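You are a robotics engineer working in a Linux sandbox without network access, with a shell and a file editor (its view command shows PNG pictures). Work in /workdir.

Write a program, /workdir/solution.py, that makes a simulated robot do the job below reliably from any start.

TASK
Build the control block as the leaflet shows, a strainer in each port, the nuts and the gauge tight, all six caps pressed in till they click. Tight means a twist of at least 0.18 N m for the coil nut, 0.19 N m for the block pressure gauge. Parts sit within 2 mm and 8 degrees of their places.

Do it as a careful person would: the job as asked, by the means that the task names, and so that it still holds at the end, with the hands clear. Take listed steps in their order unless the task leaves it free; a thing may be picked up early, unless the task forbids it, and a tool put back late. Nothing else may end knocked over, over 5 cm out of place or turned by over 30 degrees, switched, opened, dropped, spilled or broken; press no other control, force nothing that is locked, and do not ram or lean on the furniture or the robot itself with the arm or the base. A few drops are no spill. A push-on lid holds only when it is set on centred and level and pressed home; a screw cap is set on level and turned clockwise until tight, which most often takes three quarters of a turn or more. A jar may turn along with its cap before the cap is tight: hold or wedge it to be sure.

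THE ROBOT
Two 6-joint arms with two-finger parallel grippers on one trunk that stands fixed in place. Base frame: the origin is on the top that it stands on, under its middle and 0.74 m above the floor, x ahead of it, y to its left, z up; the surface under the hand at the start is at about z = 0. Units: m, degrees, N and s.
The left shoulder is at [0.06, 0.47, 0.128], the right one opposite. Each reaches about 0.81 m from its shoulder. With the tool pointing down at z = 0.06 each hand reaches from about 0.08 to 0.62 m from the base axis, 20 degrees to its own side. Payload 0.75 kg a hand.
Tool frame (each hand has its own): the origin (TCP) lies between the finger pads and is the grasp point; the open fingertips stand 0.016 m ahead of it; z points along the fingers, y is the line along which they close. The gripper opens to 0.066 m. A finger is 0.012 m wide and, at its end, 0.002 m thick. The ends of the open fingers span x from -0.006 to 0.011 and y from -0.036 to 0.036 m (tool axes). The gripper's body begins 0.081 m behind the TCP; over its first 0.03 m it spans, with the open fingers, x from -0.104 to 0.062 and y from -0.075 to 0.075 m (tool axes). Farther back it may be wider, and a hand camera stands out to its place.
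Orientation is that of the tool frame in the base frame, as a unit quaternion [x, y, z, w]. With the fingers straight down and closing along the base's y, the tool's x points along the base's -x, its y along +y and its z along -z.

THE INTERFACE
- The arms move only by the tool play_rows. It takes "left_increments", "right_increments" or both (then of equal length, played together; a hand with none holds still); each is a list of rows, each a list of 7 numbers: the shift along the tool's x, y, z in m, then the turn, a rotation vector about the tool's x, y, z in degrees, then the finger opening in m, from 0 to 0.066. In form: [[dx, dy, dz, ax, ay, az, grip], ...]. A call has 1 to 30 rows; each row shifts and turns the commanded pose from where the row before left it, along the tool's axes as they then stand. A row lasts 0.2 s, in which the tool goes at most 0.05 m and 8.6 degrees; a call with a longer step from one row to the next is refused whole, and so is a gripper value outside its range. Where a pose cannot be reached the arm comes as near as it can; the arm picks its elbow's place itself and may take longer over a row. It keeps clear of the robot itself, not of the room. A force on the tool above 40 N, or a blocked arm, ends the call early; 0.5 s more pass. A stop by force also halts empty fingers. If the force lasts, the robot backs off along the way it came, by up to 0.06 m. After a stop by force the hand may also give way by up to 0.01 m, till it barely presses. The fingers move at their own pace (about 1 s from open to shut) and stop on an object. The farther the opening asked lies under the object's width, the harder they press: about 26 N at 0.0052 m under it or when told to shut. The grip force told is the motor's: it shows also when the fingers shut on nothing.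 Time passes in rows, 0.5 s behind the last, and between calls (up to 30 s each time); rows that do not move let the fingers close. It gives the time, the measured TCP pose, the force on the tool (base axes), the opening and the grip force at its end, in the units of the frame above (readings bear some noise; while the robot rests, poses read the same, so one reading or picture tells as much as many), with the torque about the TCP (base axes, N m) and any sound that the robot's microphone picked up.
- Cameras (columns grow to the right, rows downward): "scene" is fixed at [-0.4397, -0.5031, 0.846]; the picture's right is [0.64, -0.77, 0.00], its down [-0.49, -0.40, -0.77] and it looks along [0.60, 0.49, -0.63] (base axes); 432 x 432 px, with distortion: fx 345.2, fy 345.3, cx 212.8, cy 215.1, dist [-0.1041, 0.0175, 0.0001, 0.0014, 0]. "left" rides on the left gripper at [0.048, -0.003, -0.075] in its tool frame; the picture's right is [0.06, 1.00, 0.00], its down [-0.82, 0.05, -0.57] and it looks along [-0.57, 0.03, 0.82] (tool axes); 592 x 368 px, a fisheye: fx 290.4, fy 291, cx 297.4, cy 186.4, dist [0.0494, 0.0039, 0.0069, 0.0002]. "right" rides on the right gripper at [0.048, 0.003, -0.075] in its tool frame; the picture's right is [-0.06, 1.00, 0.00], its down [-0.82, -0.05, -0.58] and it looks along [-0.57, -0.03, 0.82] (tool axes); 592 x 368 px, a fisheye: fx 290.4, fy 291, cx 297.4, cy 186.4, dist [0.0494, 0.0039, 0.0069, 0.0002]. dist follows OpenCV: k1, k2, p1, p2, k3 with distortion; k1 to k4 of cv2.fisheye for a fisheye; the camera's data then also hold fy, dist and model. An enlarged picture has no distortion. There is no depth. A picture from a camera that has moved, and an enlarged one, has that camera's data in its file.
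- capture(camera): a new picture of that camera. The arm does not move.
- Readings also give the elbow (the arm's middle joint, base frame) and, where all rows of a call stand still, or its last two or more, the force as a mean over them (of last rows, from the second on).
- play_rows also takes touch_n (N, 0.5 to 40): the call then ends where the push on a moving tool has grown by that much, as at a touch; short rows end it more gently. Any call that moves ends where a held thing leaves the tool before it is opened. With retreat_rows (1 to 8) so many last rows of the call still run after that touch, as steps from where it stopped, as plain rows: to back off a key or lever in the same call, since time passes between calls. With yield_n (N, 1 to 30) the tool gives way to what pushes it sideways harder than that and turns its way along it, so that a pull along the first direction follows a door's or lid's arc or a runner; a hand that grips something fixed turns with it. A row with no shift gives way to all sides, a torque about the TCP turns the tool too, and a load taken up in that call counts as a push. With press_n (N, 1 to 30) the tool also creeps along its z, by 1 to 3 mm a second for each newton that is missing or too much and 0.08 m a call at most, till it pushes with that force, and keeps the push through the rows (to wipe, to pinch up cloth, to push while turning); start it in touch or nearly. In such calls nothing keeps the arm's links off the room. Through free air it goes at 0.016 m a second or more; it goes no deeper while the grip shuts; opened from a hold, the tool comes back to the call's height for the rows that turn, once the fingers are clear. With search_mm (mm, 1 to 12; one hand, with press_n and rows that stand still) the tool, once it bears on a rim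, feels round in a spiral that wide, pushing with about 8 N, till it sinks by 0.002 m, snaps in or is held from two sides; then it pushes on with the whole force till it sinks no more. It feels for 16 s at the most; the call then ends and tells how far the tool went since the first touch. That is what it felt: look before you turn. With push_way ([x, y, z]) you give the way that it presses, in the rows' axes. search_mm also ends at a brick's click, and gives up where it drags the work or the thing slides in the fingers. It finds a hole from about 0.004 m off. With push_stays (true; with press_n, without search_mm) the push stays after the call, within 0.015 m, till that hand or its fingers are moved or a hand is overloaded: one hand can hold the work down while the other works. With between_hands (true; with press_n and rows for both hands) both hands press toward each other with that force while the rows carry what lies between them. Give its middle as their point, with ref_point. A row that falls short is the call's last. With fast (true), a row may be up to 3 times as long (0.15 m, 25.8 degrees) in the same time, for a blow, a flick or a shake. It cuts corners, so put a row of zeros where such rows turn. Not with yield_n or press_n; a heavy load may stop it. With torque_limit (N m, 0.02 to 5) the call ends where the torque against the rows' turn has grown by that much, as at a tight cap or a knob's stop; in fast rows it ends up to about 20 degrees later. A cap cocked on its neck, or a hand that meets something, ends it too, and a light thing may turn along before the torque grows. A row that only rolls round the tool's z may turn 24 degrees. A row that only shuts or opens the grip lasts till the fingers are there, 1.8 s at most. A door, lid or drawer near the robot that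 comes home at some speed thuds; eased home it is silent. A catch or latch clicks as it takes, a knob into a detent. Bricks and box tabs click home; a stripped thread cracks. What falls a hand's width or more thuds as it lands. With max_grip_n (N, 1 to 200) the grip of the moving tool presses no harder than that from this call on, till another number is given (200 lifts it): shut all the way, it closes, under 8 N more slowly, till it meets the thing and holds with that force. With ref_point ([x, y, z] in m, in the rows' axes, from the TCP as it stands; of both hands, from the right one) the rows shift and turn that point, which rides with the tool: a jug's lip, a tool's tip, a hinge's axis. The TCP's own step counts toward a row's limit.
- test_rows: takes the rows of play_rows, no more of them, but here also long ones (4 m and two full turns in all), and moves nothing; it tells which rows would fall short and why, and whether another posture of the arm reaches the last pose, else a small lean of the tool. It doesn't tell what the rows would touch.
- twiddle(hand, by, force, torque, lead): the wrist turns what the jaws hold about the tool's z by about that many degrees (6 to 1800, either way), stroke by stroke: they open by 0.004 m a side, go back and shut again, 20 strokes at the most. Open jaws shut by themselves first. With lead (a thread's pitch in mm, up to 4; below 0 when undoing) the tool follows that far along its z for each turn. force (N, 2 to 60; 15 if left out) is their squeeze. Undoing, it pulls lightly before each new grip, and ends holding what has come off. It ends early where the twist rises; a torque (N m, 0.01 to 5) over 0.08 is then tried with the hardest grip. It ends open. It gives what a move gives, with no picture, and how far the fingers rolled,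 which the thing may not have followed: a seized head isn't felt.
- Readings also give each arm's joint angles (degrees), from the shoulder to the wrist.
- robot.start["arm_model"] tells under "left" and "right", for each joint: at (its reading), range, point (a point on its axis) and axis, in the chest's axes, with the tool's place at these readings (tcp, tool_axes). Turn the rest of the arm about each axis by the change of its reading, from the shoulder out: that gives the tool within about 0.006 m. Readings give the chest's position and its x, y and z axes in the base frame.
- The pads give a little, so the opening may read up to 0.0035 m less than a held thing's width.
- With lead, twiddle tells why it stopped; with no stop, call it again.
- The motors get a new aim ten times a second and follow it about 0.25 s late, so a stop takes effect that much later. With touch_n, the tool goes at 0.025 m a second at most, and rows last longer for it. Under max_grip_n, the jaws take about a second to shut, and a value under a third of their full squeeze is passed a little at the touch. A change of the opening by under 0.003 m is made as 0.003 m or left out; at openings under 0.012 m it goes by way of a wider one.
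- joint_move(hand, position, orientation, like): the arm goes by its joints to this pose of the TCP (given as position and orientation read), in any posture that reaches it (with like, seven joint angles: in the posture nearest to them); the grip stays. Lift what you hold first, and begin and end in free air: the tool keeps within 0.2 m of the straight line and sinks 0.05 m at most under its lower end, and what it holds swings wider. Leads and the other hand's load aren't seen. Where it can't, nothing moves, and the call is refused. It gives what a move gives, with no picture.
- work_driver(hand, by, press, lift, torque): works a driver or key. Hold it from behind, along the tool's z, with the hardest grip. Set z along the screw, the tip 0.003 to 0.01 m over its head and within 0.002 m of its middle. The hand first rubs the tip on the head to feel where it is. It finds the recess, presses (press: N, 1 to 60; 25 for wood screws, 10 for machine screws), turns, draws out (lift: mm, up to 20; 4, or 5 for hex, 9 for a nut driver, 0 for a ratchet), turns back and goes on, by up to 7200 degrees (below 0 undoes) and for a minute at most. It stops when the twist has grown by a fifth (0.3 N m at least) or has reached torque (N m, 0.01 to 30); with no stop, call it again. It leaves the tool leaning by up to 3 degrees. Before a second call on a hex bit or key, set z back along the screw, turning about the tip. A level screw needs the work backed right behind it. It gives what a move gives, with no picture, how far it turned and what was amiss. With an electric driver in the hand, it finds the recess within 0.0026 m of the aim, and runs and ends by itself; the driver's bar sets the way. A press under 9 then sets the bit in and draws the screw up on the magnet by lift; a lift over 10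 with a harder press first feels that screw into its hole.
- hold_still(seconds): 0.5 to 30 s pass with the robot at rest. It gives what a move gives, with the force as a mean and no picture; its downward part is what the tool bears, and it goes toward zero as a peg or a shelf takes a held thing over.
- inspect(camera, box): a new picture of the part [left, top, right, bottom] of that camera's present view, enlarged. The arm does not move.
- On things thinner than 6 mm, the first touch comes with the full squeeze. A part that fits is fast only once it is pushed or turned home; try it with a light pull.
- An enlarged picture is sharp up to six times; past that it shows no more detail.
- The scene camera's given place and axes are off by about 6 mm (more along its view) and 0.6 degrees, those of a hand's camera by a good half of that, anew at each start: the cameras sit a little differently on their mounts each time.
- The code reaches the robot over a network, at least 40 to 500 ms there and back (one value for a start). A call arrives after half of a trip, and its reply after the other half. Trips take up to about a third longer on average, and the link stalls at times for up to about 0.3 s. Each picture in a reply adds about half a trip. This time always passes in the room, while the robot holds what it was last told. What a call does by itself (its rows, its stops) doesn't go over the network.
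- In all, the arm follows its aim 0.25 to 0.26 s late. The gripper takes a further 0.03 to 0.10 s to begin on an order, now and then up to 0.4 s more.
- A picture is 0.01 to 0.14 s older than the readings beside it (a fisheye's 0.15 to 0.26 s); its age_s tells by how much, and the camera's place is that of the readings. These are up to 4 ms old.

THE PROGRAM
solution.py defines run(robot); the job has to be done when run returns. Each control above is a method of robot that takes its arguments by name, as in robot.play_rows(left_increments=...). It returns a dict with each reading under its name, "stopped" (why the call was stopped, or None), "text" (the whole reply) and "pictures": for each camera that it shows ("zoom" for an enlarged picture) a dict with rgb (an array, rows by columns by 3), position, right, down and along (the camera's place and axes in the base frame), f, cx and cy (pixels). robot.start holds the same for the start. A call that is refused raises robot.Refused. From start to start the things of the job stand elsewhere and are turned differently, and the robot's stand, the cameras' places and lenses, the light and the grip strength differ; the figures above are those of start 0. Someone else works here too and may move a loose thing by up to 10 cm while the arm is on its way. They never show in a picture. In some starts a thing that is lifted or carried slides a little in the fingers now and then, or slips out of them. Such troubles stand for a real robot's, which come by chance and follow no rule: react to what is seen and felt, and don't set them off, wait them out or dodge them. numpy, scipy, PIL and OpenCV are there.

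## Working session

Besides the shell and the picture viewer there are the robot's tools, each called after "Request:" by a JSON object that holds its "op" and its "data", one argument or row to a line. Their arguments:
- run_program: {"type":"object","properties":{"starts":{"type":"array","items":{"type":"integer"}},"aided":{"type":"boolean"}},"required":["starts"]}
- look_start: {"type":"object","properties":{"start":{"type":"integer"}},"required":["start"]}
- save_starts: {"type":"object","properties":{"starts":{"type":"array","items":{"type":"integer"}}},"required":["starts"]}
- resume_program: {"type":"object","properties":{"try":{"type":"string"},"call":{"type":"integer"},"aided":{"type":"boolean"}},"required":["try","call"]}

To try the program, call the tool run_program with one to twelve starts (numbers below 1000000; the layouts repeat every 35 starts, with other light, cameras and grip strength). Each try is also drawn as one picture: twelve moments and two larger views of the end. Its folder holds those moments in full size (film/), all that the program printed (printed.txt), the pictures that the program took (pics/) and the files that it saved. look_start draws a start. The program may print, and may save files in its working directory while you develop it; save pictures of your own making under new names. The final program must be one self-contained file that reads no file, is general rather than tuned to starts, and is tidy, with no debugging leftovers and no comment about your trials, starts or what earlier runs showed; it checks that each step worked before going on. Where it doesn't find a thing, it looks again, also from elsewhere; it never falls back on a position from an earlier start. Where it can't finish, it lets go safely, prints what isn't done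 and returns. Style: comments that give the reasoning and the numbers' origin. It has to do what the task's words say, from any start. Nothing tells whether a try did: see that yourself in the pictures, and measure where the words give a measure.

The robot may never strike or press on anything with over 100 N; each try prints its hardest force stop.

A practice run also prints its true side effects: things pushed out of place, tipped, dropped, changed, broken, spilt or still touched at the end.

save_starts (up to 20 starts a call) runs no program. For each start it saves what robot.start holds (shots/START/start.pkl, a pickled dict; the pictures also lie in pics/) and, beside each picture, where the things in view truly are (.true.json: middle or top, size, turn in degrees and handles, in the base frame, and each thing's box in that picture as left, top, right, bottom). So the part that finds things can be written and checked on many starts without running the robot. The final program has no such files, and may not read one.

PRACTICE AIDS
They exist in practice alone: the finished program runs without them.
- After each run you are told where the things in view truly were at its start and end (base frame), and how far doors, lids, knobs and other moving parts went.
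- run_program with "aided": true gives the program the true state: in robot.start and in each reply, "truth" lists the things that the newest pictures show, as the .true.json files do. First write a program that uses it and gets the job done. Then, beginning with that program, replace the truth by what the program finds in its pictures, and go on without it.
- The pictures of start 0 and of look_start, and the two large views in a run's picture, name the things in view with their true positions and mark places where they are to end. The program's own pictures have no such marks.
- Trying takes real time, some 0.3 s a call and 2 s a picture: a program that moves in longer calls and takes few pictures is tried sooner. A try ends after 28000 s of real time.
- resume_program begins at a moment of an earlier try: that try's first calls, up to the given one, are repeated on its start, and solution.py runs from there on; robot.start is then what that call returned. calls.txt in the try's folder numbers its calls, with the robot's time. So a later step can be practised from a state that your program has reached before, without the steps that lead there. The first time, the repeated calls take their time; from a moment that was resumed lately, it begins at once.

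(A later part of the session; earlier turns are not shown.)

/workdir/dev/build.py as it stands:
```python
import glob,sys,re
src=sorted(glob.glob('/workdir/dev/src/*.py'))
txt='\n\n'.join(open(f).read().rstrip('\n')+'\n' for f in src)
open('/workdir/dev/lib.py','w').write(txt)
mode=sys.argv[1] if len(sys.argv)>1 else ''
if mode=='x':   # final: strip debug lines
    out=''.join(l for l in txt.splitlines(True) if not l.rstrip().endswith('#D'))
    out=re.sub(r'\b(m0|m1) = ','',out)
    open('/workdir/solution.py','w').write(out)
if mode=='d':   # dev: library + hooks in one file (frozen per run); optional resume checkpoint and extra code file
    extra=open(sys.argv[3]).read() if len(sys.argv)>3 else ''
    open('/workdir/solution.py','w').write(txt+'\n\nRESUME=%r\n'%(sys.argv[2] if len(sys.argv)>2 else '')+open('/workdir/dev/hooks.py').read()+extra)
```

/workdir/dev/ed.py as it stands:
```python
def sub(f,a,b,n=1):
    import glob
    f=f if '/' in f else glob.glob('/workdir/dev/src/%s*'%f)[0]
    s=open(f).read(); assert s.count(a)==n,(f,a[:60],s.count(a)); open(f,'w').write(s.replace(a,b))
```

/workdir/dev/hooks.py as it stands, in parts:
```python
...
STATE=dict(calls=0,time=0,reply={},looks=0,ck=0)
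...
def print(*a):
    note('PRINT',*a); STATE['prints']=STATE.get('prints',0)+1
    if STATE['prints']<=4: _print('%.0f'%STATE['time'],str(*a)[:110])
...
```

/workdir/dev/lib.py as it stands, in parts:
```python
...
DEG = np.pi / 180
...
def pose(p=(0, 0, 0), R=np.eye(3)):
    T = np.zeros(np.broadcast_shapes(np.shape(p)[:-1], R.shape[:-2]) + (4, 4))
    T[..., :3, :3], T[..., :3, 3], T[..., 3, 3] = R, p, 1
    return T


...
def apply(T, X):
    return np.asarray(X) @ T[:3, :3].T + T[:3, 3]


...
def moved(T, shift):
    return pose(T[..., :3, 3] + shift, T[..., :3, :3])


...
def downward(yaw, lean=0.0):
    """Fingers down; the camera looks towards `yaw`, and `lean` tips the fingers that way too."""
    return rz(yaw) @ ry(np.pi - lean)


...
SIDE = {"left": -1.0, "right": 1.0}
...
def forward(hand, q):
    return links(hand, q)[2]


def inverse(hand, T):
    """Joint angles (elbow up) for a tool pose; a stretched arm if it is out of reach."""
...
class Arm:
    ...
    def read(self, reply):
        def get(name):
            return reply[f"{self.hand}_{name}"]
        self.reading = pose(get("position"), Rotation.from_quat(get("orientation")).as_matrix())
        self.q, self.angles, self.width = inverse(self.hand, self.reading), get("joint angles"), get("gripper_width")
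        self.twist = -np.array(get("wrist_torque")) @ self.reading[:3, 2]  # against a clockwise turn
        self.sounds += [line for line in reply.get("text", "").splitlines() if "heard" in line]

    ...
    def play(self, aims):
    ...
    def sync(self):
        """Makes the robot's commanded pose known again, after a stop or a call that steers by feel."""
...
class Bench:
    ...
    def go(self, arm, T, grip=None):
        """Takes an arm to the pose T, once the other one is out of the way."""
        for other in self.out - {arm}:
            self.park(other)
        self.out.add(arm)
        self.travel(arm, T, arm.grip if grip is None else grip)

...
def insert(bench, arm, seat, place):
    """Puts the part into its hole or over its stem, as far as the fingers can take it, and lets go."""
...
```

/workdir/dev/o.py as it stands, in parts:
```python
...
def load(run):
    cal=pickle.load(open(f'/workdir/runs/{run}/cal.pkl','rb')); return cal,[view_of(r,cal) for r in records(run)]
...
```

```bash
cd /workdir && cat dev/t15.py; cat dev/e1.py 2>/dev/null; ls dev; nproc; free -g | head -2; python3 -c "import mujoco" 
```

```text
from o import *
ims=[]
for s,h,P in ((0,'left',0),(0,'right',0),(0,'right',1),(5,'left',0),(5,'right',0)):
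    D=[d for d in pickle.load(open(f'/workdir/runs/020_start{s}/joints.pkl','rb')) if d[0]==h and d[1]==P]
    tag=np.array([d[2] for d in D]); A=np.array([d[3] for d in D])/DEG; Q=np.array([d[4] for d in D])/DEG
    for j in range(6):
        m=(tag=='stair')|(tag=='rest')|(tag=='0')
        ims.append(plot([(A[m,j]-A[0,j],A[m,j]-Q[m,j],(200,0,0),1)],title=f'{s}{h[0]}{P} j{j}',h=200))
sheet(ims,6)

def experiment(job):
    b=job.bench; rng=np.random.default_rng(1); D=[]
    for a in b.arms: a.sync()
    for a in b.arms:
        k=-SIDE[a.hand]
        for P,(p,yaw) in enumerate((((.30,.03*k,.16),-40*k),((.2,.25*k,.155),30))):
            b.go(a,pose(p,downward(yaw*DEG))); base=inverse(a.hand,a.aim)
            def rec(tag):
                r=STATE['reply']; D.append((a.hand,P,tag,inverse(a.hand,a.aim),a.q.copy(),np.array(a.angles),np.r_[r[a.hand+'_wrist_force'],r[a.hand+'_wrist_torque']],STATE['time'],a.reading))
            def to(d,n,tag):
                q0=inverse(a.hand,a.aim); a.play([forward(a.hand,q0+(base+d-q0)*min(1,(i+1)/n)) for i in range(n+1)]); rec(tag)
            rec('0'); s=np.array([.4,-1,.8,.5,.6,.7])*.12*DEG
            for i in list(range(1,20))+list(range(18,-6,-1))+list(range(-4,14)): to(s*i,1,'stair')
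            for i in range(3): to(s*13,1,'rest')
            for i in range(40):
                d=rng.uniform(-1,1,6)*np.array([.7,1.5,1.2,1,1,1])*DEG+np.array([0,-1,0,0,0,0])*DEG; n=(1,4)[i%2]; to(d,n,'jump%d'%n)
            if P==0:
                pic=a.robot.inspect(camera=a.hand,box=[126,0,466,340])['pictures']['zoom']; note('lens',apply(inv(a.reading),pic['position']),a.lens[:3,3])
    pickle.dump(D,open('joints.pkl','wb'))
__pycache__
ba0.py
ba1.py
build.py
e1.py
ed.py
fitter.py
geo.py
h.py
hooks.py
k1.py
k2.py
kin.py
lib.py
lib_v1.py
o.py
src
src_v1
t1.py
t10.py
t11.py
t12.py
t13.py
t14.py
t15.py
t16.py
t17.py
t2.py
t3.py
t4.py
t5.py
t6.py
t7.py
t8.py
t9.py
vis0.py
x.py
2
               total        used        free      shared  buff/cache   available
Mem:               3           0           3           0           0           3
```

```bash
cd /workdir/dev && cat o.py | head -80; python3 t15.py
```

```text
# offline helpers
import sys; sys.path.insert(0,'/workdir/dev')
from lib import *; import lib, pickle, time, json, glob
np.set_printoptions(precision=2,suppress=True,linewidth=200)
class Stub:
    base=np.eye(4); tool_at=Arm.tool_at
def records(run):
    out=[]
    with open(f'/workdir/runs/{run}/looks.pkl','rb') as f:
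        while True:
            try: out.append(pickle.load(f))
            except Exception: return out
def view_of(r,cal=None):
    a=Stub(); a.__dict__.update({k:r[k] for k in ('hand','q','reading','width','offsets','mount','mount_doubt','base') if k in r})
    if cal: a.offsets,a.mount,a.base=(*cal['arms'][a.hand],np.eye(4))[:3]; a.mount_doubt=.0015
    pic=dict(r['pic'],rgb=cv2.imdecode(r['jpg'],1)); v=View(pic,a); v.raw=pic['rgb']; v.rec=r; return v
def load(run):
    cal=pickle.load(open(f'/workdir/runs/{run}/cal.pkl','rb')); return cal,[view_of(r,cal) for r in records(run)]
def mosaic(ims,cols=4,size=370,name='/workdir/tmp/a.png',labels=None):
    out=[]
    for i,im in enumerate(ims):
        im=cv2.resize(np.ascontiguousarray(im[...,::-1]).astype(np.uint8),(size,size),interpolation=cv2.INTER_AREA if im.shape[0]>size else cv2.INTER_CUBIC); cv2.putText(im,str(labels[i] if labels else i),(5,18),0,.55,(255,0,255),2); out.append(im)
    while len(out)%cols: out.append(out[0]*0)
    cv2.imwrite(name,np.vstack([np.hstack(out[i:i+cols]) for i in range(0,len(out),cols)]))
def draw(im,uv,c=(255,0,255),k=1):
    for u in np.atleast_2d(uv):
        if np.abs(u).max()<5000: cv2.circle(im,tuple(int(round(x*16)) for x in ((u+.5)*k-.5)),16,c,-1,cv2.LINE_AA,4)
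def rect(v,O,u,w,half,size=400,step=5,grid=True):
    t=(np.arange(size)+.5-size/2)/size*2*half*MM; P=np.array(O)+t[None,:,None]*u-t[:,None,None]*w
    Y=apply(inv(v.camera),P.reshape(-1,3)); Y[:,2]=np.maximum(Y[:,2],1e-3); uv=v.pixels(Y).reshape(size,size,2).astype(np.float32)
    im=cv2.remap(v.raw,uv,None,cv2.INTER_CUBIC); g=im.copy()
    for k in range(-int(half/step),int(half/step)+1):
        p=int(round(size/2+k*step*size/2/half-.5)); c=(255,0,255) if k==0 else (255,255,255) if k%2==0 else (0,0,0)
        cv2.line(g,(p,0),(p,size),c,1); cv2.line(g,(0,p),(size,p),c,1)
    return cv2.addWeighted(im,.7,g,.3,0) if grid else im
def overlay(v,outline,T,pad=1.25,size=400,crop=True):
    X,uv,n,ch,sg=visible_outline(v,outline,T)
    if len(uv)==0 or not crop: c=np.array([296,296.]); h=296
    else: c=(uv.min(0)+uv.max(0))/2; h=(uv.max(0)-uv.min(0)).max()/2*pad
    k=size/2/h; M=np.array([[k,0,size/2-k*c[0]],[0,k,size/2-k*c[1]]]); im=cv2.warpAffine(v.raw,M,(size,size),flags=cv2.INTER_CUBIC)
    im=(255*(im/255.)**.8).astype(np.uint8)
    for u in uv: draw(im,M@np.r_[u,1])
    return im
NAMES={'coil spacer':SPACER,'valve coil':COIL,'port strainer':STRAINER,'coil nut':NUT,'terminal cap':TERMINAL_CAP,'block port cap':PORT_CAP}
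def truth_of(V):
    T={}
    for v in V:
        for t in v.rec['truth'] or []: T[t['name'],tuple(t['centre'])]=t
    return list(T.values())
def _shape(n): return [s for s in SHAPES if s.name==n][0]
import copyreg
for c in (Turned,Coil): copyreg.pickle(c,lambda s:(_shape,(s.name,)))
def plot(series,w=300,h=220,title='',lim=None):
    im=np.full((h,w,3),255,np.uint8); A=np.concatenate([np.c_[x,y] for x,y,*_ in series]); lo,hi=(A.min(0),A.max(0)) if lim is None else map(np.array,lim)
    P=lambda x,y:np.c_[8+(np.array(x)-lo[0])/(hi[0]-lo[0]+1e-9)*(w-16),h-8-(np.array(y)-lo[1])/(hi[1]-lo[1]+1e-9)*(h-30)].astype(np.int32)
    cv2.polylines(im,[P([lo[0],hi[0]],[0,0]),P([0,0],[lo[1],hi[1]])],False,(200,200,200),1)
    for x,y,c,line in series:
        p=P(x,y)
        if line: cv2.polylines(im,[p],False,c,1)
        for u in p: cv2.circle(im,tuple(map(int,u)),2,c,-1)
    cv2.putText(im,'%s x%.1f..%.1f y%.2f..%.2f'%(title,lo[0],hi[0],lo[1],hi[1]),(2,12),0,.4,(0,0,0),1); return im
def sheet(ims,cols): cv2.imwrite('/workdir/tmp/a.png',np.vstack([np.hstack(ims[i:i+cols]) for i in range(0,len(ims),cols)]))
```

View /workdir/tmp/a.png

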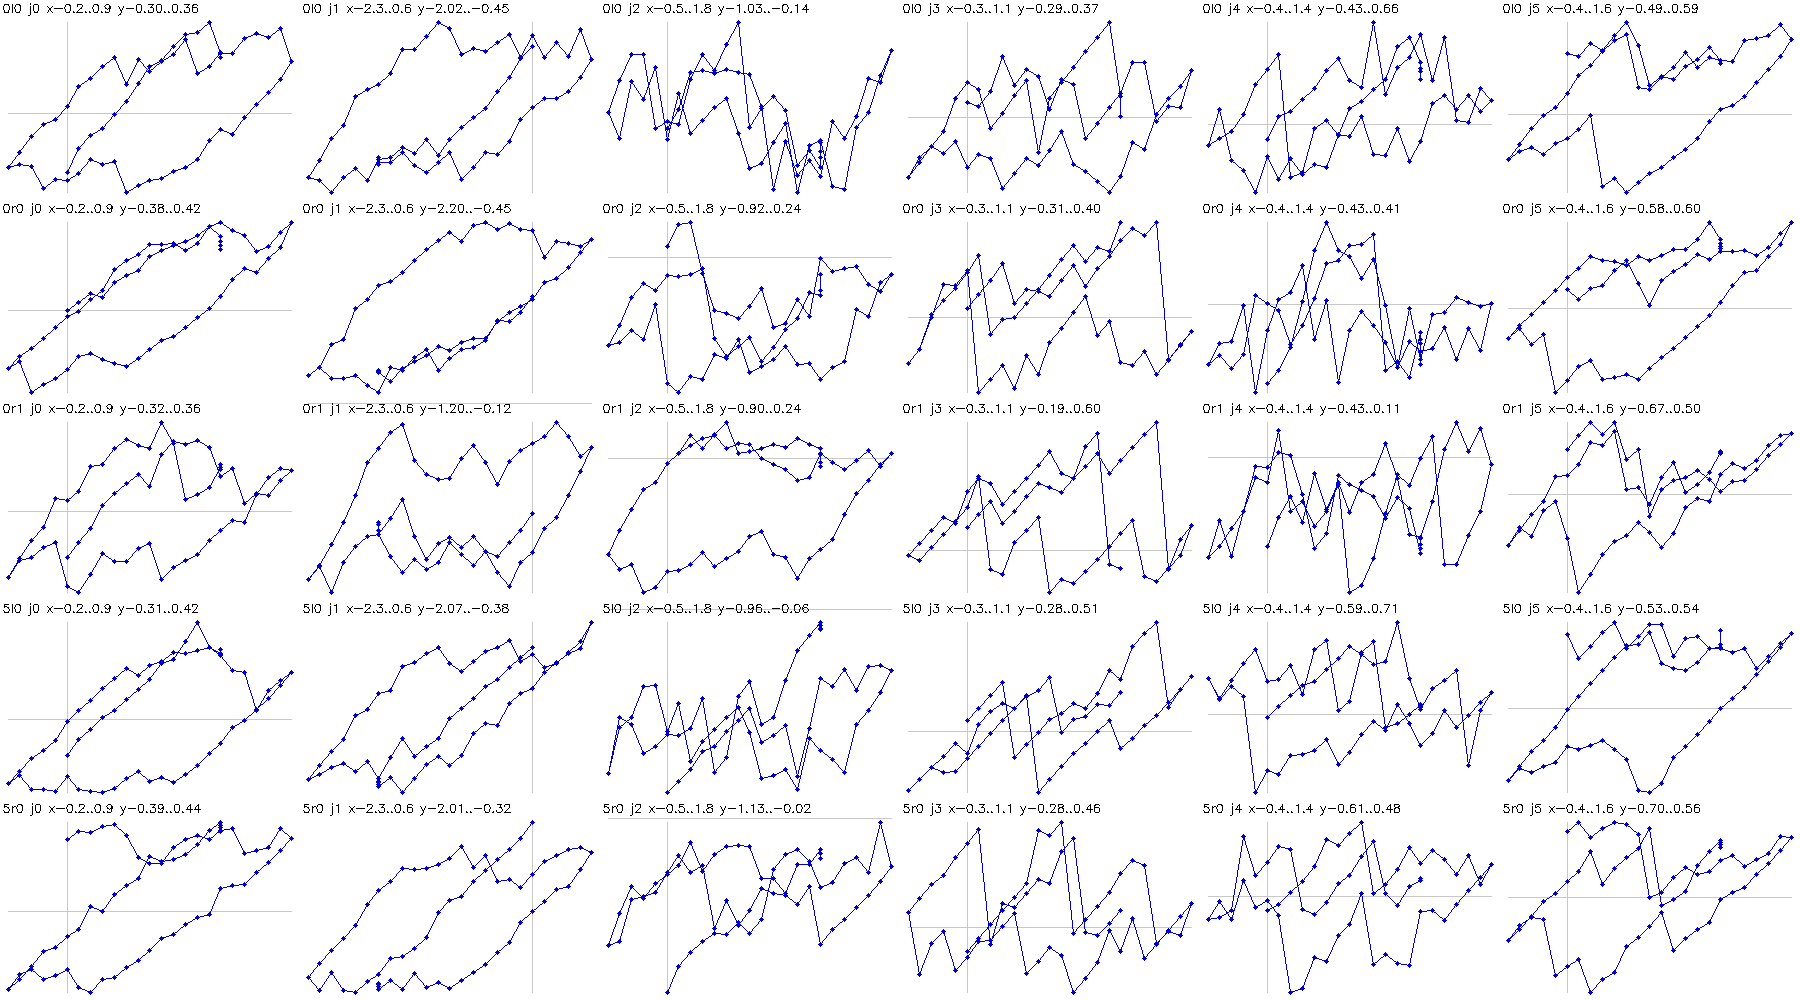

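```bash
cd /workdir/dev && cat > t18.py <<'E'
from o import *
for s,h,P in ((0,'left',0),(0,'right',1)):
    D=[d for d in pickle.load(open(f'/workdir/runs/020_start{s}/joints.pkl','rb')) if d[0]==h and d[1]==P]
    tag=np.array([d[2] for d in D]); A=np.array([d[3] for d in D])/DEG; Q=np.array([d[4] for d in D])/DEG; T=np.array([d[7] for d in D]); W=np.array([d[6] for d in D]); AN=np.array([d[5] for d in D])
    print(s,h,P,Q[0])
    for i in range(1,46):
        dp=(D[i][8]-D[i-1][8])[:3,3]*1e3
        print('%2d'%i,' '.join('%5.2f'%x for x in Q[i]-Q[i-1]),'|',' '.join('%5.1f'%x for x in dp),'|%.2f|'%(T[i]-T[i-1]),' '.join('%5.1f'%x for x in W[i][:3]),' '.join('%5.2f'%x for x in W[i][3:]))
E
python3 t18.py
```

```text
0 left 0 [-61.46  30.38  59.82  -0.06  90.21 -21.48]
 1 -0.05 -0.01 -0.00  0.08 -0.07  0.10 |   0.0  -0.3   0.1 |1.30|  -3.0   5.7  -1.3 -0.02 -0.06  0.14
 2 -0.00  0.06 -0.09 -0.00  0.04 -0.00 |   0.1  -0.2   0.0 |1.30|   1.1  -3.0   2.4  0.13  0.02  0.12
 3  0.02  0.01  0.08 -0.08 -0.01  0.13 |  -0.2   0.2  -0.5 |1.30|   4.8  -8.8   3.8  0.09  0.05  0.11
 4 -0.01  0.04  0.11  0.17  0.00 -0.01 |   0.3   0.6  -0.9 |1.20|   4.7  -9.0   2.6  0.00  0.02  0.16
 5 -0.00 -0.03  0.08 -0.00 -0.04 -0.00 |  -0.1   0.1  -0.1 |1.30|   4.5  -9.3   4.0 -0.02  0.08  0.15
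 6 -0.02 -0.03  0.11  0.09 -0.01  0.23 |  -0.1   0.4  -0.3 |1.30|   5.0 -11.6   2.3 -0.07  0.00  0.10
 7 -0.02 -0.00  0.10  0.19  0.21  0.34 |  -0.1   1.2  -0.5 |1.30|   5.9 -12.7   2.6 -0.07  0.02  0.11
 8  0.03  0.03  0.27 -0.05  0.12  0.03 |  -0.6   1.2  -1.6 |1.20|   6.3 -14.1   3.1  0.04  0.12  0.13
 9 -0.01 -0.27  0.53  0.08 -0.35  0.10 |  -0.2   0.8  -0.4 |1.30|   6.8 -16.1   2.9  0.05  0.09  0.13
10 -0.00  0.01 -0.15  0.27  0.54  0.00 |   0.2   1.6   0.8 |1.30|   4.4  -9.7  -1.1 -0.14  0.00  0.07
11  0.04 -0.17  0.27  0.00 -0.10  0.04 |   0.0   0.8   0.1 |1.20|   8.0 -15.6   2.8  0.06  0.08  0.11
12  0.01 -0.02  0.02  0.00  0.00  0.01 |   0.0   0.1   0.1 |1.30|   7.0 -14.6   1.6  0.04  0.04  0.10
13  0.17 -0.11  0.18  0.00 -0.07  0.17 |   1.1   1.1   0.0 |1.30|   5.2 -10.1  -0.4 -0.13 -0.02  0.09
14  0.05  0.07 -0.19 -0.06  0.37  0.09 |  -0.1   0.6   0.4 |1.20|   3.4  -7.3  -1.7 -0.14  0.00  0.11
15 -0.01 -0.23  0.18  0.06 -0.21 -0.05 |   0.1   0.1   1.0 |1.30|   5.1 -11.3   0.2 -0.05  0.00  0.11
16  0.03 -0.04 -0.02  0.29  0.60  0.07 |   0.1   2.4   0.5 |1.30|   0.2  -1.9  -4.1 -0.13  0.02  0.07
17  0.06  0.01 -0.10  0.00  0.09  0.06 |   0.5   0.2   0.4 |1.30|   1.5  -5.5  -2.1 -0.08  0.06  0.14
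18  0.02 -0.22  0.12  0.06 -0.14  0.02 |   0.3   0.2   1.3 |1.20|   6.1 -13.5   2.2  0.08  0.10  0.15
19  0.18 -0.15 -0.07 -0.08  0.15  0.18 |   0.9   0.9   1.7 |1.30|   8.4 -15.5   2.2  0.06  0.11  0.13
20  0.02 -0.03  0.03  0.00 -0.00  0.02 |   0.1   0.2   0.1 |1.30|   4.1  -7.9  -0.2 -0.03  0.06  0.06
21  0.00 -0.08  0.10 -0.01 -0.18  0.00 |   0.1  -0.2   0.2 |1.30|   5.0 -11.7   1.4  0.08  0.09  0.07
22  0.00 -0.00 -0.02  0.00  0.02  0.00 |   0.0   0.0   0.1 |1.30|   0.9  -1.2  -0.4  0.01  0.07  0.00
23  0.00 -0.15  0.23  0.07 -0.16  0.00 |   0.1   0.4   0.1 |1.20|  -0.9   2.0  -2.0 -0.06  0.04 -0.01
24  0.02  0.05 -0.11 -0.09 -0.02 -0.02 |   0.1  -0.5   0.1 |1.30|  -0.3   0.2  -2.2  0.08 -0.05 -0.05
25 -0.07  0.07 -0.33  0.07  0.17 -0.06 |   0.0  -0.7   1.1 |1.30|  -4.8   8.8  -4.5 -0.05 -0.12 -0.06
26 -0.01  0.02 -0.07 -0.00  0.05 -0.00 |   0.0  -0.1   0.2 |1.30|  -5.4   9.3  -4.2  0.03 -0.05 -0.10
27  0.03 -0.10  0.15 -0.10 -0.28  0.02 |   0.1  -0.4   0.1 |1.20|  -3.3   8.8  -3.5  0.10  0.00 -0.12
28 -0.02  0.12 -0.45 -0.10  0.10 -0.02 |   0.2  -1.4   1.3 |1.30|  -5.6  11.5  -2.1  0.11  0.00 -0.11
29 -0.03 -0.00  0.00 -0.09 -0.07 -0.03 |  -0.4  -0.5   0.0 |1.20|  -7.2  12.4  -3.5  0.03 -0.02 -0.12
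30 -0.02 -0.01  0.01 -0.19 -0.31 -0.02 |  -0.2  -1.3   0.0 |1.30|  -4.8   9.2  -2.0  0.07 -0.02 -0.13
31 -0.04  0.18 -0.07  0.01  0.05 -0.04 |  -0.2  -0.3  -1.2 |1.30|  -5.1  10.0  -1.4  0.12 -0.03 -0.14
32 -0.03  0.36 -0.28 -0.00 -0.08 -0.03 |   0.5  -1.4  -1.7 |1.20|  -6.7  12.7  -3.8 -0.04 -0.10 -0.10
33 -0.02  0.06 -0.28 -0.09  0.14 -0.02 |  -0.2  -0.7   0.9 |1.30|  -4.4   9.0  -2.3  0.08 -0.01 -0.12
34 -0.17  0.14 -0.05 -0.00 -0.09 -0.17 |  -1.0  -1.2  -1.0 |1.30|  -6.4  12.1  -2.9  0.09 -0.03 -0.12
35 -0.04  0.04 -0.03 -0.00 -0.01 -0.04 |  -0.2  -0.3  -0.2 |1.20|  -4.9  12.8  -3.1  0.04 -0.08 -0.14
36 -0.07  0.05 -0.03 -0.18 -0.17 -0.54 |  -0.7  -1.2  -0.3 |1.30|  -3.4   9.5  -1.2  0.11  0.00 -0.07
37  0.01  0.33 -0.30 -0.08  0.06  0.01 |   0.3  -1.0  -1.3 |1.20|  -6.7  13.5  -3.7  0.04 -0.04 -0.06
38 -0.02 -0.09  0.14 -0.01 -0.22 -0.02 |  -0.1  -0.3   0.0 |1.30|  -5.1  11.8  -2.0  0.11 -0.01 -0.12
39 -0.05  0.33 -0.47 -0.16  0.16 -0.05 |  -0.3  -1.6  -0.4 |1.30|  -4.9   9.8  -1.8  0.12  0.01 -0.09
40 -0.01 -0.02  0.07 -0.01 -0.21 -0.01 |   0.1  -0.5  -0.2 |1.20|  -4.2  10.4  -1.9  0.11  0.00 -0.13
41 -0.13  0.25 -0.19 -0.09 -0.14 -0.13 |  -0.7  -1.8  -1.2 |1.30|  -2.7   8.1  -1.4  0.14  0.02 -0.09
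42 -0.06 -0.13  0.20 -0.02 -0.39 -0.05 |  -0.2  -0.8   0.1 |1.20|  -0.7   5.0   1.7  0.13 -0.02 -0.11
43 -0.03  0.40 -0.23  0.02  0.16 -0.03 |   0.0  -0.5  -2.3 |1.30|  -6.1  14.3  -3.4  0.03 -0.04 -0.12
44 -0.01  0.04 -0.07 -0.00  0.03 -0.01 |   0.0  -0.2   0.0 |1.30|  -3.1   8.6  -2.1  0.02 -0.08 -0.10
45 -0.02  0.01 -0.04 -0.00  0.03 -0.02 |  -0.1  -0.1   0.1 |1.20|  -0.1   1.9   0.9  0.02 -0.08 -0.09
0 right 1 [ 57.41 -17.55 121.74  -0.05  75.09  27.52]
 1 -0.01 -0.01  0.03  0.00 -0.02 -0.01 |   0.0  -0.1  -0.1 |1.30|   3.7   6.3   2.1 -0.01  0.09  0.10
 2 -0.01 -0.04  0.04  0.00  0.01 -0.01 |  -0.1  -0.2   0.0 |1.30|   2.5   6.0   2.3 -0.02  0.08  0.08
 3 -0.05 -0.04  0.05  0.16  0.16  0.16 |  -0.7  -0.5  -0.1 |1.30|   3.8   6.3   2.2 -0.11  0.01  0.10
 4  0.00 -0.15  0.07  0.01 -0.09 -0.00 |  -0.1  -0.1   0.3 |1.20|   3.7   5.5   0.2  0.07 -0.06  0.14
 5  0.01 -0.21  0.19 -0.01  0.19  0.34 |  -0.9  -1.4   0.0 |1.30|   4.7   6.3   1.7 -0.05  0.00  0.11
 6  0.01 -0.05  0.06 -0.00 -0.01  0.01 |  -0.2  -0.2  -0.1 |1.20|   4.4   5.2   0.4 -0.05 -0.01  0.08
 7  0.10 -0.18  0.10  0.08  0.17  0.55 |  -1.2  -0.6   0.3 |1.30|   4.3   3.5   1.0  0.03 -0.15  0.14
 8 -0.08 -0.09  0.19  0.08 -0.02 -0.10 |  -0.4  -0.8  -0.6 |1.30|   5.9   6.2   1.4  0.00 -0.11  0.12
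 9 -0.00 -0.02  0.13 -0.01  0.05  0.03 |  -0.4  -0.7  -0.6 |1.30|   4.1   5.5   1.0  0.01 -0.09  0.13
10  0.06 -0.26  0.13  0.01 -0.03  0.06 |  -0.6  -0.4   0.5 |1.30|   6.2   5.7   0.5  0.04 -0.09  0.11
11  0.03 -0.35  0.17 -0.00  0.19  0.03 |  -1.0  -1.3   0.7 |1.20|   5.6   4.9   2.4  0.03 -0.12  0.10
12  0.08 -0.00  0.08  0.16  0.25  0.15 |  -1.4  -0.6  -0.4 |1.30|   3.8   3.4   1.4  0.03 -0.09  0.12
13  0.17 -0.02 -0.06 -0.00  0.08  0.17 |  -0.6   0.4   0.4 |1.30|   3.4   2.7   1.1  0.01 -0.08  0.12
14  0.02 -0.11  0.15  0.00 -0.04  0.02 |  -0.4  -0.5  -0.3 |1.20|   5.8   5.8   1.8  0.06 -0.09  0.12
15  0.19 -0.05  0.14 -0.00 -0.09  0.08 |  -0.9   0.1  -0.5 |1.40|   5.4   5.4   1.4 -0.04 -0.06  0.10
16  0.01 -0.02  0.04  0.00 -0.02  0.01 |  -0.1  -0.1  -0.1 |1.20|   5.0   4.6   1.2 -0.05 -0.03  0.15
17  0.06  0.07  0.03  0.74  0.17 -0.01 |  -2.7   0.9  -0.4 |1.30|   3.4   6.2   0.9  0.04 -0.13 -0.09
18 -0.01 -0.28  0.20 -0.08 -0.00  0.01 |  -0.3  -1.1   0.2 |1.30|   4.4   6.4   1.3  0.05 -0.15 -0.04
19  0.01 -0.04  0.01 -0.00  0.19  0.01 |  -0.4  -0.6   0.1 |1.30|   3.4   6.5   0.4  0.02 -0.13 -0.09
20 -0.06  0.03 -0.02  0.08  0.08 -0.08 |  -0.1  -0.1   0.0 |1.20|   3.0   4.7   0.5  0.04 -0.10 -0.06
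21 -0.01 -0.02  0.01 -0.00  0.00 -0.01 |   0.0  -0.1   0.0 |1.30|   0.3   1.3  -1.8  0.00 -0.08 -0.07
22  0.02 -0.02 -0.01  0.00  0.02  0.02 |  -0.1   0.0   0.1 |1.20|   0.6   1.4  -1.6  0.02 -0.09 -0.07
23  0.06 -0.06  0.05 -0.08 -0.07 -0.03 |   0.0   0.0   0.0 |1.30|  -2.3   1.8  -1.5  0.02 -0.09 -0.09
24 -0.05 -0.08  0.07 -0.32 -0.48 -0.12 |   1.8   0.4   0.0 |1.30|   1.7   1.2   1.1 -0.07  0.10  0.09
25 -0.01  0.03 -0.02  0.00 -0.00 -0.01 |   0.1   0.1   0.0 |1.30|  -0.6   0.1  -0.1 -0.08  0.10 -0.04
26 -0.01  0.02 -0.04 -0.00  0.02  0.10 |   0.1   0.1   0.1 |1.30|  -2.3  -1.2   0.0 -0.05  0.14 -0.09
27  0.00  0.07  0.04  0.00 -0.11 -0.11 |   0.1   0.2  -0.5 |1.20|  -3.1  -4.4  -1.1 -0.07  0.11 -0.08
28 -0.02  0.35 -0.24 -0.00  0.05 -0.02 |   0.7   0.9  -0.3 |1.20|  -4.5  -4.5  -2.5  0.05  0.07 -0.13
29 -0.02  0.21 -0.12 -0.00  0.07  0.09 |   0.3   0.3  -0.3 |1.30|  -4.7  -5.0  -2.7 -0.07  0.08 -0.12
30 -0.00  0.16 -0.25 -0.08  0.01  0.02 |   0.9   0.9   0.6 |1.30|  -4.3  -4.4  -2.7  0.07  0.07 -0.13
31 -0.19  0.11 -0.06  0.00 -0.05 -0.19 |   1.0   0.0  -0.2 |1.20|  -5.1  -3.8  -2.1 -0.06  0.10 -0.15
32 -0.02 -0.01  0.01 -0.40 -0.41 -0.15 |   2.0   0.4   0.0 |1.30|  -2.4  -3.9  -1.2 -0.05  0.08 -0.06
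33  0.01  0.04 -0.05 -0.00  0.01  0.01 |   0.1   0.2   0.1 |1.30|  -3.4  -3.9  -1.4 -0.01  0.08 -0.09
34 -0.05  0.22 -0.04 -0.01 -0.02 -0.05 |   0.4   0.2  -0.8 |1.30|  -4.1  -5.7  -2.7 -0.05  0.12 -0.15
35 -0.08  0.26 -0.19  0.09 -0.15  0.01 |   0.9   1.3  -0.2 |1.20|  -5.0  -4.8  -3.4 -0.02  0.09 -0.13
36  0.04 -0.03 -0.01 -0.08 -0.04  0.06 |   0.2   0.1   0.2 |1.30|  -5.0  -3.7  -2.8 -0.01  0.06 -0.09
37  0.02  0.05 -0.06 -0.49 -0.33  0.04 |   2.1   0.4   0.1 |1.30|  -2.8  -2.9  -1.5 -0.03  0.13 -0.14
38 -0.07  0.08 -0.09  0.08  0.09 -0.45 |   0.1   0.1   0.1 |1.20|  -3.9  -2.2  -2.3 -0.04  0.12 -0.13
39 -0.23  0.08  0.01  0.00 -0.09 -0.34 |   1.0  -0.3  -0.4 |1.30|  -4.7  -4.8  -2.0 -0.04  0.13 -0.12
40 -0.03  0.03 -0.06  0.00  0.04 -0.03 |   0.2   0.1   0.2 |1.30|  -5.0  -3.4  -1.2 -0.05  0.09 -0.13
41 -0.01  0.21 -0.29 -0.00  0.07  0.10 |   0.7   1.0   0.5 |1.30|  -4.2  -5.3  -3.2  0.09  0.03 -0.07
42 -0.04  0.24 -0.06  0.00 -0.19 -0.15 |   0.7   0.8  -0.8 |1.20|  -4.5  -4.5  -2.9 -0.03  0.11 -0.13
43  0.02  0.07 -0.20 -0.08  0.05  0.04 |   0.6   0.6   0.7 |1.30|  -5.2  -4.4  -4.0  0.02  0.03 -0.13
44 -0.03  0.03 -0.06  0.00  0.04 -0.03 |   0.2   0.1   0.2 |1.20|  -5.2  -4.7  -2.9  0.08  0.02 -0.15
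45 -0.03  0.03 -0.05  0.00  0.02 -0.03 |   0.2   0.1   0.1 |1.30|  -3.2  -2.3  -1.4  0.02  0.07 -0.07
```

```bash
cd /workdir/dev && cat > t18.py <<'E'
from o import *
for s,h,P in ((0,'left',0),):
    D=[d for d in pickle.load(open(f'/workdir/runs/020_start{s}/joints.pkl','rb')) if d[0]==h and d[1]==P]
    tag=np.array([d[2] for d in D]); A=np.array([d[3] for d in D])/DEG; Q=np.array([d[4] for d in D])/DEG; T=np.array([d[7] for d in D]); W=np.array([d[6] for d in D]); AN=np.array([d[5] for d in D])
    AN=AN[:,[0,1,3,4,5,6]]*[SIDE[h],1,1,SIDE[h],1,SIDE[h]]
    for i in range(1,34):
        print('%2d'%i,' '.join('%5.2f'%x for x in (A[i]-A[0])[[1,2,4]]),'|',' '.join('%5.2f'%x for x in (Q[i]-Q[0])[[1,2,4]]),'|',' '.join('%5.1f'%x for x in (AN[i]-AN[0])[[1,2,4]]), '| %5.2f'%(Q[i]-Q[0])[[1,2,4]].sum())
    print((Q-AN).std(0),(Q-AN).mean(0))
E
python3 t18.py
```

```text
 1 -0.12  0.10  0.07 | -0.01 -0.00 -0.07 |   0.0  -0.1   0.0 | -0.09
 2 -0.24  0.19  0.14 |  0.05 -0.10 -0.03 |   0.0  -0.1  -0.1 | -0.09
 3 -0.36  0.29  0.22 |  0.05 -0.02 -0.04 |   0.0   0.0  -0.1 |  0.00
 4 -0.48  0.38  0.29 |  0.09  0.10 -0.04 |   0.0   0.2  -0.2 |  0.15
 5 -0.60  0.48  0.36 |  0.06  0.17 -0.08 |   0.0   0.2  -0.2 |  0.15
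 6 -0.72  0.58  0.43 |  0.02  0.28 -0.08 |   0.0   0.3  -0.2 |  0.23
 7 -0.84  0.67  0.50 |  0.02  0.39  0.13 |   0.0   0.4   0.0 |  0.54
 8 -0.96  0.77  0.58 |  0.05  0.65  0.25 |   0.0   0.8   0.0 |  0.95
 9 -1.08  0.86  0.65 | -0.22  1.18 -0.10 |  -0.1   1.0   0.0 |  0.86
10 -1.20  0.96  0.72 | -0.22  1.03  0.44 |  -0.2   1.1   0.3 |  1.25
11 -1.32  1.06  0.79 | -0.39  1.30  0.34 |  -0.4   1.4   0.2 |  1.25
12 -1.44  1.15  0.86 | -0.41  1.32  0.34 |  -0.5   1.4   0.2 |  1.25
13 -1.56  1.25  0.94 | -0.52  1.50  0.27 |  -0.5   1.4   0.2 |  1.25
14 -1.68  1.34  1.01 | -0.45  1.31  0.64 |  -0.5   1.5   0.4 |  1.50
15 -1.80  1.44  1.08 | -0.67  1.49  0.43 |  -0.7   1.5   0.4 |  1.25
16 -1.92  1.54  1.15 | -0.71  1.47  1.03 |  -0.7   1.4   1.0 |  1.79
17 -2.04  1.63  1.22 | -0.70  1.37  1.12 |  -0.7   1.4   1.0 |  1.79
18 -2.16  1.73  1.30 | -0.92  1.49  0.98 |  -0.9   1.4   1.0 |  1.54
19 -2.28  1.82  1.37 | -1.07  1.42  1.12 |  -1.2   1.6   1.0 |  1.47
20 -2.16  1.73  1.30 | -1.11  1.45  1.12 |  -1.2   1.6   1.0 |  1.47
21 -2.04  1.63  1.22 | -1.19  1.55  0.95 |  -1.2   1.6   0.9 |  1.30
22 -1.92  1.54  1.15 | -1.19  1.53  0.96 |  -1.2   1.6   0.9 |  1.30
23 -1.80  1.44  1.08 | -1.34  1.75  0.80 |  -1.3   1.6   0.9 |  1.22
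24 -1.68  1.34  1.01 | -1.28  1.64  0.78 |  -1.3   1.6   0.7 |  1.14
25 -1.56  1.25  0.94 | -1.21  1.31  0.95 |  -1.3   1.4   0.8 |  1.06
26 -1.44  1.15  0.86 | -1.19  1.24  1.01 |  -1.3   1.4   0.8 |  1.06
27 -1.32  1.06  0.79 | -1.29  1.39  0.73 |  -1.3   1.3   0.8 |  0.82
28 -1.20  0.96  0.72 | -1.17  0.93  0.82 |  -1.2   1.0   0.7 |  0.58
29 -1.08  0.86  0.65 | -1.17  0.94  0.75 |  -1.2   1.0   0.6 |  0.51
30 -0.96  0.77  0.58 | -1.18  0.95  0.43 |  -1.2   1.0   0.4 |  0.20
31 -0.84  0.67  0.50 | -1.00  0.88  0.49 |  -1.0   0.9   0.4 |  0.36
32 -0.72  0.58  0.43 | -0.64  0.60  0.40 |  -0.7   0.6   0.4 |  0.36
33 -0.60  0.48  0.36 | -0.58  0.32  0.54 |  -0.6   0.4   0.4 |  0.29
[0.03 0.06 0.09 0.05 0.09 0.05] [-0.   -0.01  0.01  0.02 -0.04 -0.06]
```

```bash
cd /workdir && cat > /tmp/p.py <<'E'
import sys; sys.path.insert(0,'dev')
from ed import sub
sub('30','''        # The arm may have crept since its last reading; the picture tells where its camera is now.
        self.reading = moved(self.reading, picture["position"] - apply(self.reading, self.lens[:3, 3]))
        self.q = inverse(self.hand, self.reading)
''','')
E
python3 /tmp/p.py; cat > dev/e2.py <<'E'

def experiment(job):
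    b=job.bench; rng=np.random.default_rng(1); D=[]
    for a in b.arms: a.sync()
    start=int(os.getcwd().split('start')[-1]); a=b.arms[start%2]; k=-SIDE[a.hand]; s=SIDE[a.hand]
    p,yaw=(((.32,.04*k,.155),-40*k),((.2,.25*k,.155),30))[start//2%2]
    b.go(a,pose(p,downward(yaw*DEG))); base=inverse(a.hand,a.aim)
    def rec(tag):
        r=STATE['reply']; D.append((a.hand,0,tag,inverse(a.hand,a.aim),a.q.copy(),np.array(a.angles),np.r_[r[a.hand+'_wrist_force'],r[a.hand+'_wrist_torque']],STATE['time'],a.reading))
    F=lambda q:forward(a.hand,q); roll=np.eye(6)[5]*DEG
    def to(d,tag):
        q0=inverse(a.hand,a.aim); q=base+d
        if tag=='plain' or tag[0]=='s': a.play([F(q),F(q)])
        if tag=='ramp': a.play([F(q0+(q-q0)*min(1,(i+1)/3)) for i in range(4)])
        if tag=='wiggle': a.play([F((q+q0)/2+5*roll),F(q),F(q)])
        if tag=='joint':
            a.aim=F(q); like=np.insert(q*[s,1,1,s,1,s]/DEG,2,0)
            a.read(a.robot.joint_move(hand=a.hand,position=a.aim[:3,3].tolist(),like=like.tolist(),orientation=Rotation.from_matrix(a.aim[:3,:3]).as_quat().tolist()))
        rec(tag)
    rec('0')
    for j in (3,4):
        for i in list(range(1,16))+list(range(14,-1,-1)): to(np.eye(6)[j]*i*.1*DEG,'s%d'%j)
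    for tag in ('plain','ramp','wiggle','joint'):
        d=np.zeros(6)
        for i in range(50):
            d=.8*d+rng.normal(0,1,6)*np.array([.4,.8,.6,.3,.3,.3])*DEG; to(d,tag)
    pickle.dump(D,open('joints.pkl','wb'))
E
python3 dev/build.py d "" dev/e2.py
```

```text
(no output)
```

Request:
{"op": "run_program", "data": {
  "starts": [0,1,2],
  "aided": true
}}

```text
start 0: the program ran to its end; ended at 365 s after 265 calls; force stops 0; side effects: none; picture: runs/021_start0/film.png
truly, at the start (base frame, m): coil spacer middle [0.184, 0.102, 0.005], turned 27.0 degrees; valve coil middle [0.425, 0.115, 0.022], turned -122.0 degrees; port strainer middle [0.266, -0.265, 0.011], turned -142.0 degrees; coil spacer middle [0.276, 0.356, 0.005], turned -27.0 degrees; valve coil middle [0.43, 0.314, 0.022], turned 60.0 degrees; port strainer middle [0.159, -0.19, 0.011], turned 44.0 degrees; coil spacer middle [0.091, 0.331, 0.005], turned 29.0 degrees; valve coil middle [0.316, 0.483, 0.022], turned -22.0 degrees; port strainer middle [0.272, -0.313, 0.011], turned -31.0 degrees; coil nut middle [0.235, 0.102, 0.007], turned -87.0 degrees; terminal cap middle [0.223, -0.315, 0.01], turned 178.0 degrees; block port cap middle [0.079, 0.051, 0.012], turned -49.0 degrees; coil nut middle [0.056, 0.22, 0.007], turned 105.0 degrees; terminal cap middle [0.142, 0.018, 0.01], turned -8.0 degrees; block port cap middle [0.245, -0.18, 0.012], turned 159.0 degrees; coil nut middle [0.153, 0.279, 0.007], turned 60.0 degrees
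truly, at the end (base frame, m): coil spacer middle [0.184, 0.102, 0.005], turned 27.0 degrees; valve coil middle [0.425, 0.115, 0.022], turned -122.0 degrees; port strainer middle [0.266, -0.265, 0.011], turned -142.0 degrees; coil spacer middle [0.276, 0.356, 0.005], turned -27.0 degrees; valve coil middle [0.43, 0.314, 0.022], turned 60.0 degrees; port strainer middle [0.159, -0.19, 0.011], turned 44.0 degrees; coil spacer middle [0.091, 0.331, 0.005], turned 29.0 degrees; valve coil middle [0.316, 0.483, 0.022], turned -22.0 degrees; port strainer middle [0.272, -0.313, 0.011], turned -31.0 degrees; coil nut middle [0.235, 0.102, 0.007], turned -87.0 degrees; terminal cap middle [0.223, -0.315, 0.01], turned 178.0 degrees; block port cap middle [0.079, 0.051, 0.012], turned -49.0 degrees; coil nut middle [0.056, 0.22, 0.007], turned 105.0 degrees; terminal cap middle [0.142, 0.018, 0.01], turned -8.0 degrees; block port cap middle [0.245, -0.18, 0.012], turned 159.0 degrees; coil nut middle [0.153, 0.279, 0.007], turned 60.0 degrees
done [] setbacks 0 sim 365 real 243 cpu 1

start 1: the program ran to its end; ended at 289 s after 265 calls; force stops 0; side effects: none; picture: runs/021_start1/film.png
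truly, at the start (base frame, m): coil spacer middle [0.264, 0.238, 0.005], turned 81.0 degrees; valve coil middle [0.496, 0.319, 0.022], turned 53.0 degrees; port strainer middle [0.487, -0.282, 0.011], turned -114.0 degrees; coil spacer middle [0.092, 0.166, 0.005], turned 141.0 degrees; valve coil middle [0.256, 0.169, 0.022], turned 103.0 degrees; port strainer middle [0.166, -0.048, 0.011], turned -133.0 degrees; coil spacer middle [0.264, 0.333, 0.005], turned -77.0 degrees; valve coil middle [0.046, 0.255, 0.022], turned -124.0 degrees; port strainer middle [0.407, -0.023, 0.011], turned -130.0 degrees; coil nut middle [0.416, 0.034, 0.007], turned -67.0 degrees; terminal cap middle [0.266, -0.293, 0.01], turned -68.0 degrees; block port cap middle [0.155, -0.106, 0.012], turned -6.0 degrees; coil nut middle [0.162, 0.138, 0.007], turned 146.0 degrees; terminal cap middle [0.225, -0.445, 0.01], turned 17.0 degrees; block port cap middle [0.406, -0.491, 0.012], turned 98.0 degrees; coil nut middle [0.427, 0.208, 0.007], turned 75.0 degrees
truly, at the end (base frame, m): coil spacer middle [0.264, 0.238, 0.005], turned 81.0 degrees; valve coil middle [0.496, 0.319, 0.022], turned 53.0 degrees; port strainer middle [0.487, -0.282, 0.011], turned -114.0 degrees; coil spacer middle [0.092, 0.166, 0.005], turned 141.0 degrees; valve coil middle [0.256, 0.169, 0.022], turned 103.0 degrees; port strainer middle [0.166, -0.048, 0.011], turned -133.0 degrees; coil spacer middle [0.264, 0.333, 0.005], turned -77.0 degrees; valve coil middle [0.046, 0.255, 0.022], turned -124.0 degrees; port strainer middle [0.407, -0.023, 0.011], turned -130.0 degrees; coil nut middle [0.416, 0.034, 0.007], turned -67.0 degrees; terminal cap middle [0.266, -0.293, 0.01], turned -68.0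 degrees; block port cap middle [0.155, -0.106, 0.012], turned -6.0 degrees; coil nut middle [0.162, 0.138, 0.007], turned 146.0 degrees; terminal cap middle [0.225, -0.445, 0.01], turned 17.0 degrees; block port cap middle [0.406, -0.491, 0.012], turned 98.0 degrees; coil nut middle [0.427, 0.208, 0.007], turned 75.0 degrees
done [] setbacks 0 sim 289 real 204 cpu 1

start 2: the program ran to its end; ended at 316 s after 265 calls; force stops 0; side effects: none; picture: runs/021_start2/film.png
truly, at the start (base frame, m): coil spacer middle [0.081, 0.049, 0.005], turned 117.0 degrees; valve coil middle [0.352, 0.28, 0.022], turned -152.0 degrees; port strainer middle [0.413, 0.119, 0.011], turned -99.0 degrees; coil spacer middle [0.216, 0.096, 0.005], turned 148.0 degrees; valve coil middle [0.252, 0.368, 0.022], turned 60.0 degrees; port strainer middle [0.138, 0.073, 0.011], turned 159.0 degrees; coil spacer middle [0.27, 0.535, 0.005], turned 59.0 degrees; valve coil middle [0.433, 0.523, 0.022], turned 19.0 degrees; port strainer middle [0.447, -0.064, 0.011], turned -7.0 degrees; coil nut middle [0.238, 0.189, 0.007], turned -116.0 degrees; terminal cap middle [0.422, 0.059, 0.01], turned -38.0 degrees; block port cap middle [0.401, -0.089, 0.012], turned -136.0 degrees; coil nut middle [0.264, 0.305, 0.007], turned 172.0 degrees; terminal cap middle [0.225, -0.119, 0.01], turned 1.0 degrees; block port cap middle [0.113, -0.241, 0.012], turned -104.0 degrees; coil nut middle [0.127, 0.279, 0.007], turned 157.0 degrees
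truly, at the end (base frame, m): coil spacer middle [0.081, 0.049, 0.005], turned 117.0 degrees; valve coil middle [0.352, 0.28, 0.022], turned -152.0 degrees; port strainer middle [0.413, 0.119, 0.011], turned -99.0 degrees; coil spacer middle [0.216, 0.096, 0.005], turned 148.0 degrees; valve coil middle [0.252, 0.368, 0.022], turned 60.0 degrees; port strainer middle [0.138, 0.073, 0.011], turned 159.0 degrees; coil spacer middle [0.27, 0.535, 0.005], turned 59.0 degrees; valve coil middle [0.433, 0.523, 0.022], turned 19.0 degrees; port strainer middle [0.447, -0.064, 0.011], turned -7.0 degrees; coil nut middle [0.238, 0.189, 0.007], turned -116.0 degrees; terminal cap middle [0.422, 0.059, 0.01], turned -38.0 degrees; block port cap middle [0.401, -0.089, 0.012], turned -136.0 degrees; coil nut middle [0.264, 0.305, 0.007], turned 172.0 degrees; terminal cap middle [0.225, -0.119, 0.01], turned 1.0 degrees; block port cap middle [0.113, -0.241, 0.012], turned -104.0 degrees; coil nut middle [0.127, 0.279, 0.007], turned 157.0 degrees
done [] setbacks 0 sim 316 real 212 cpu 1
```

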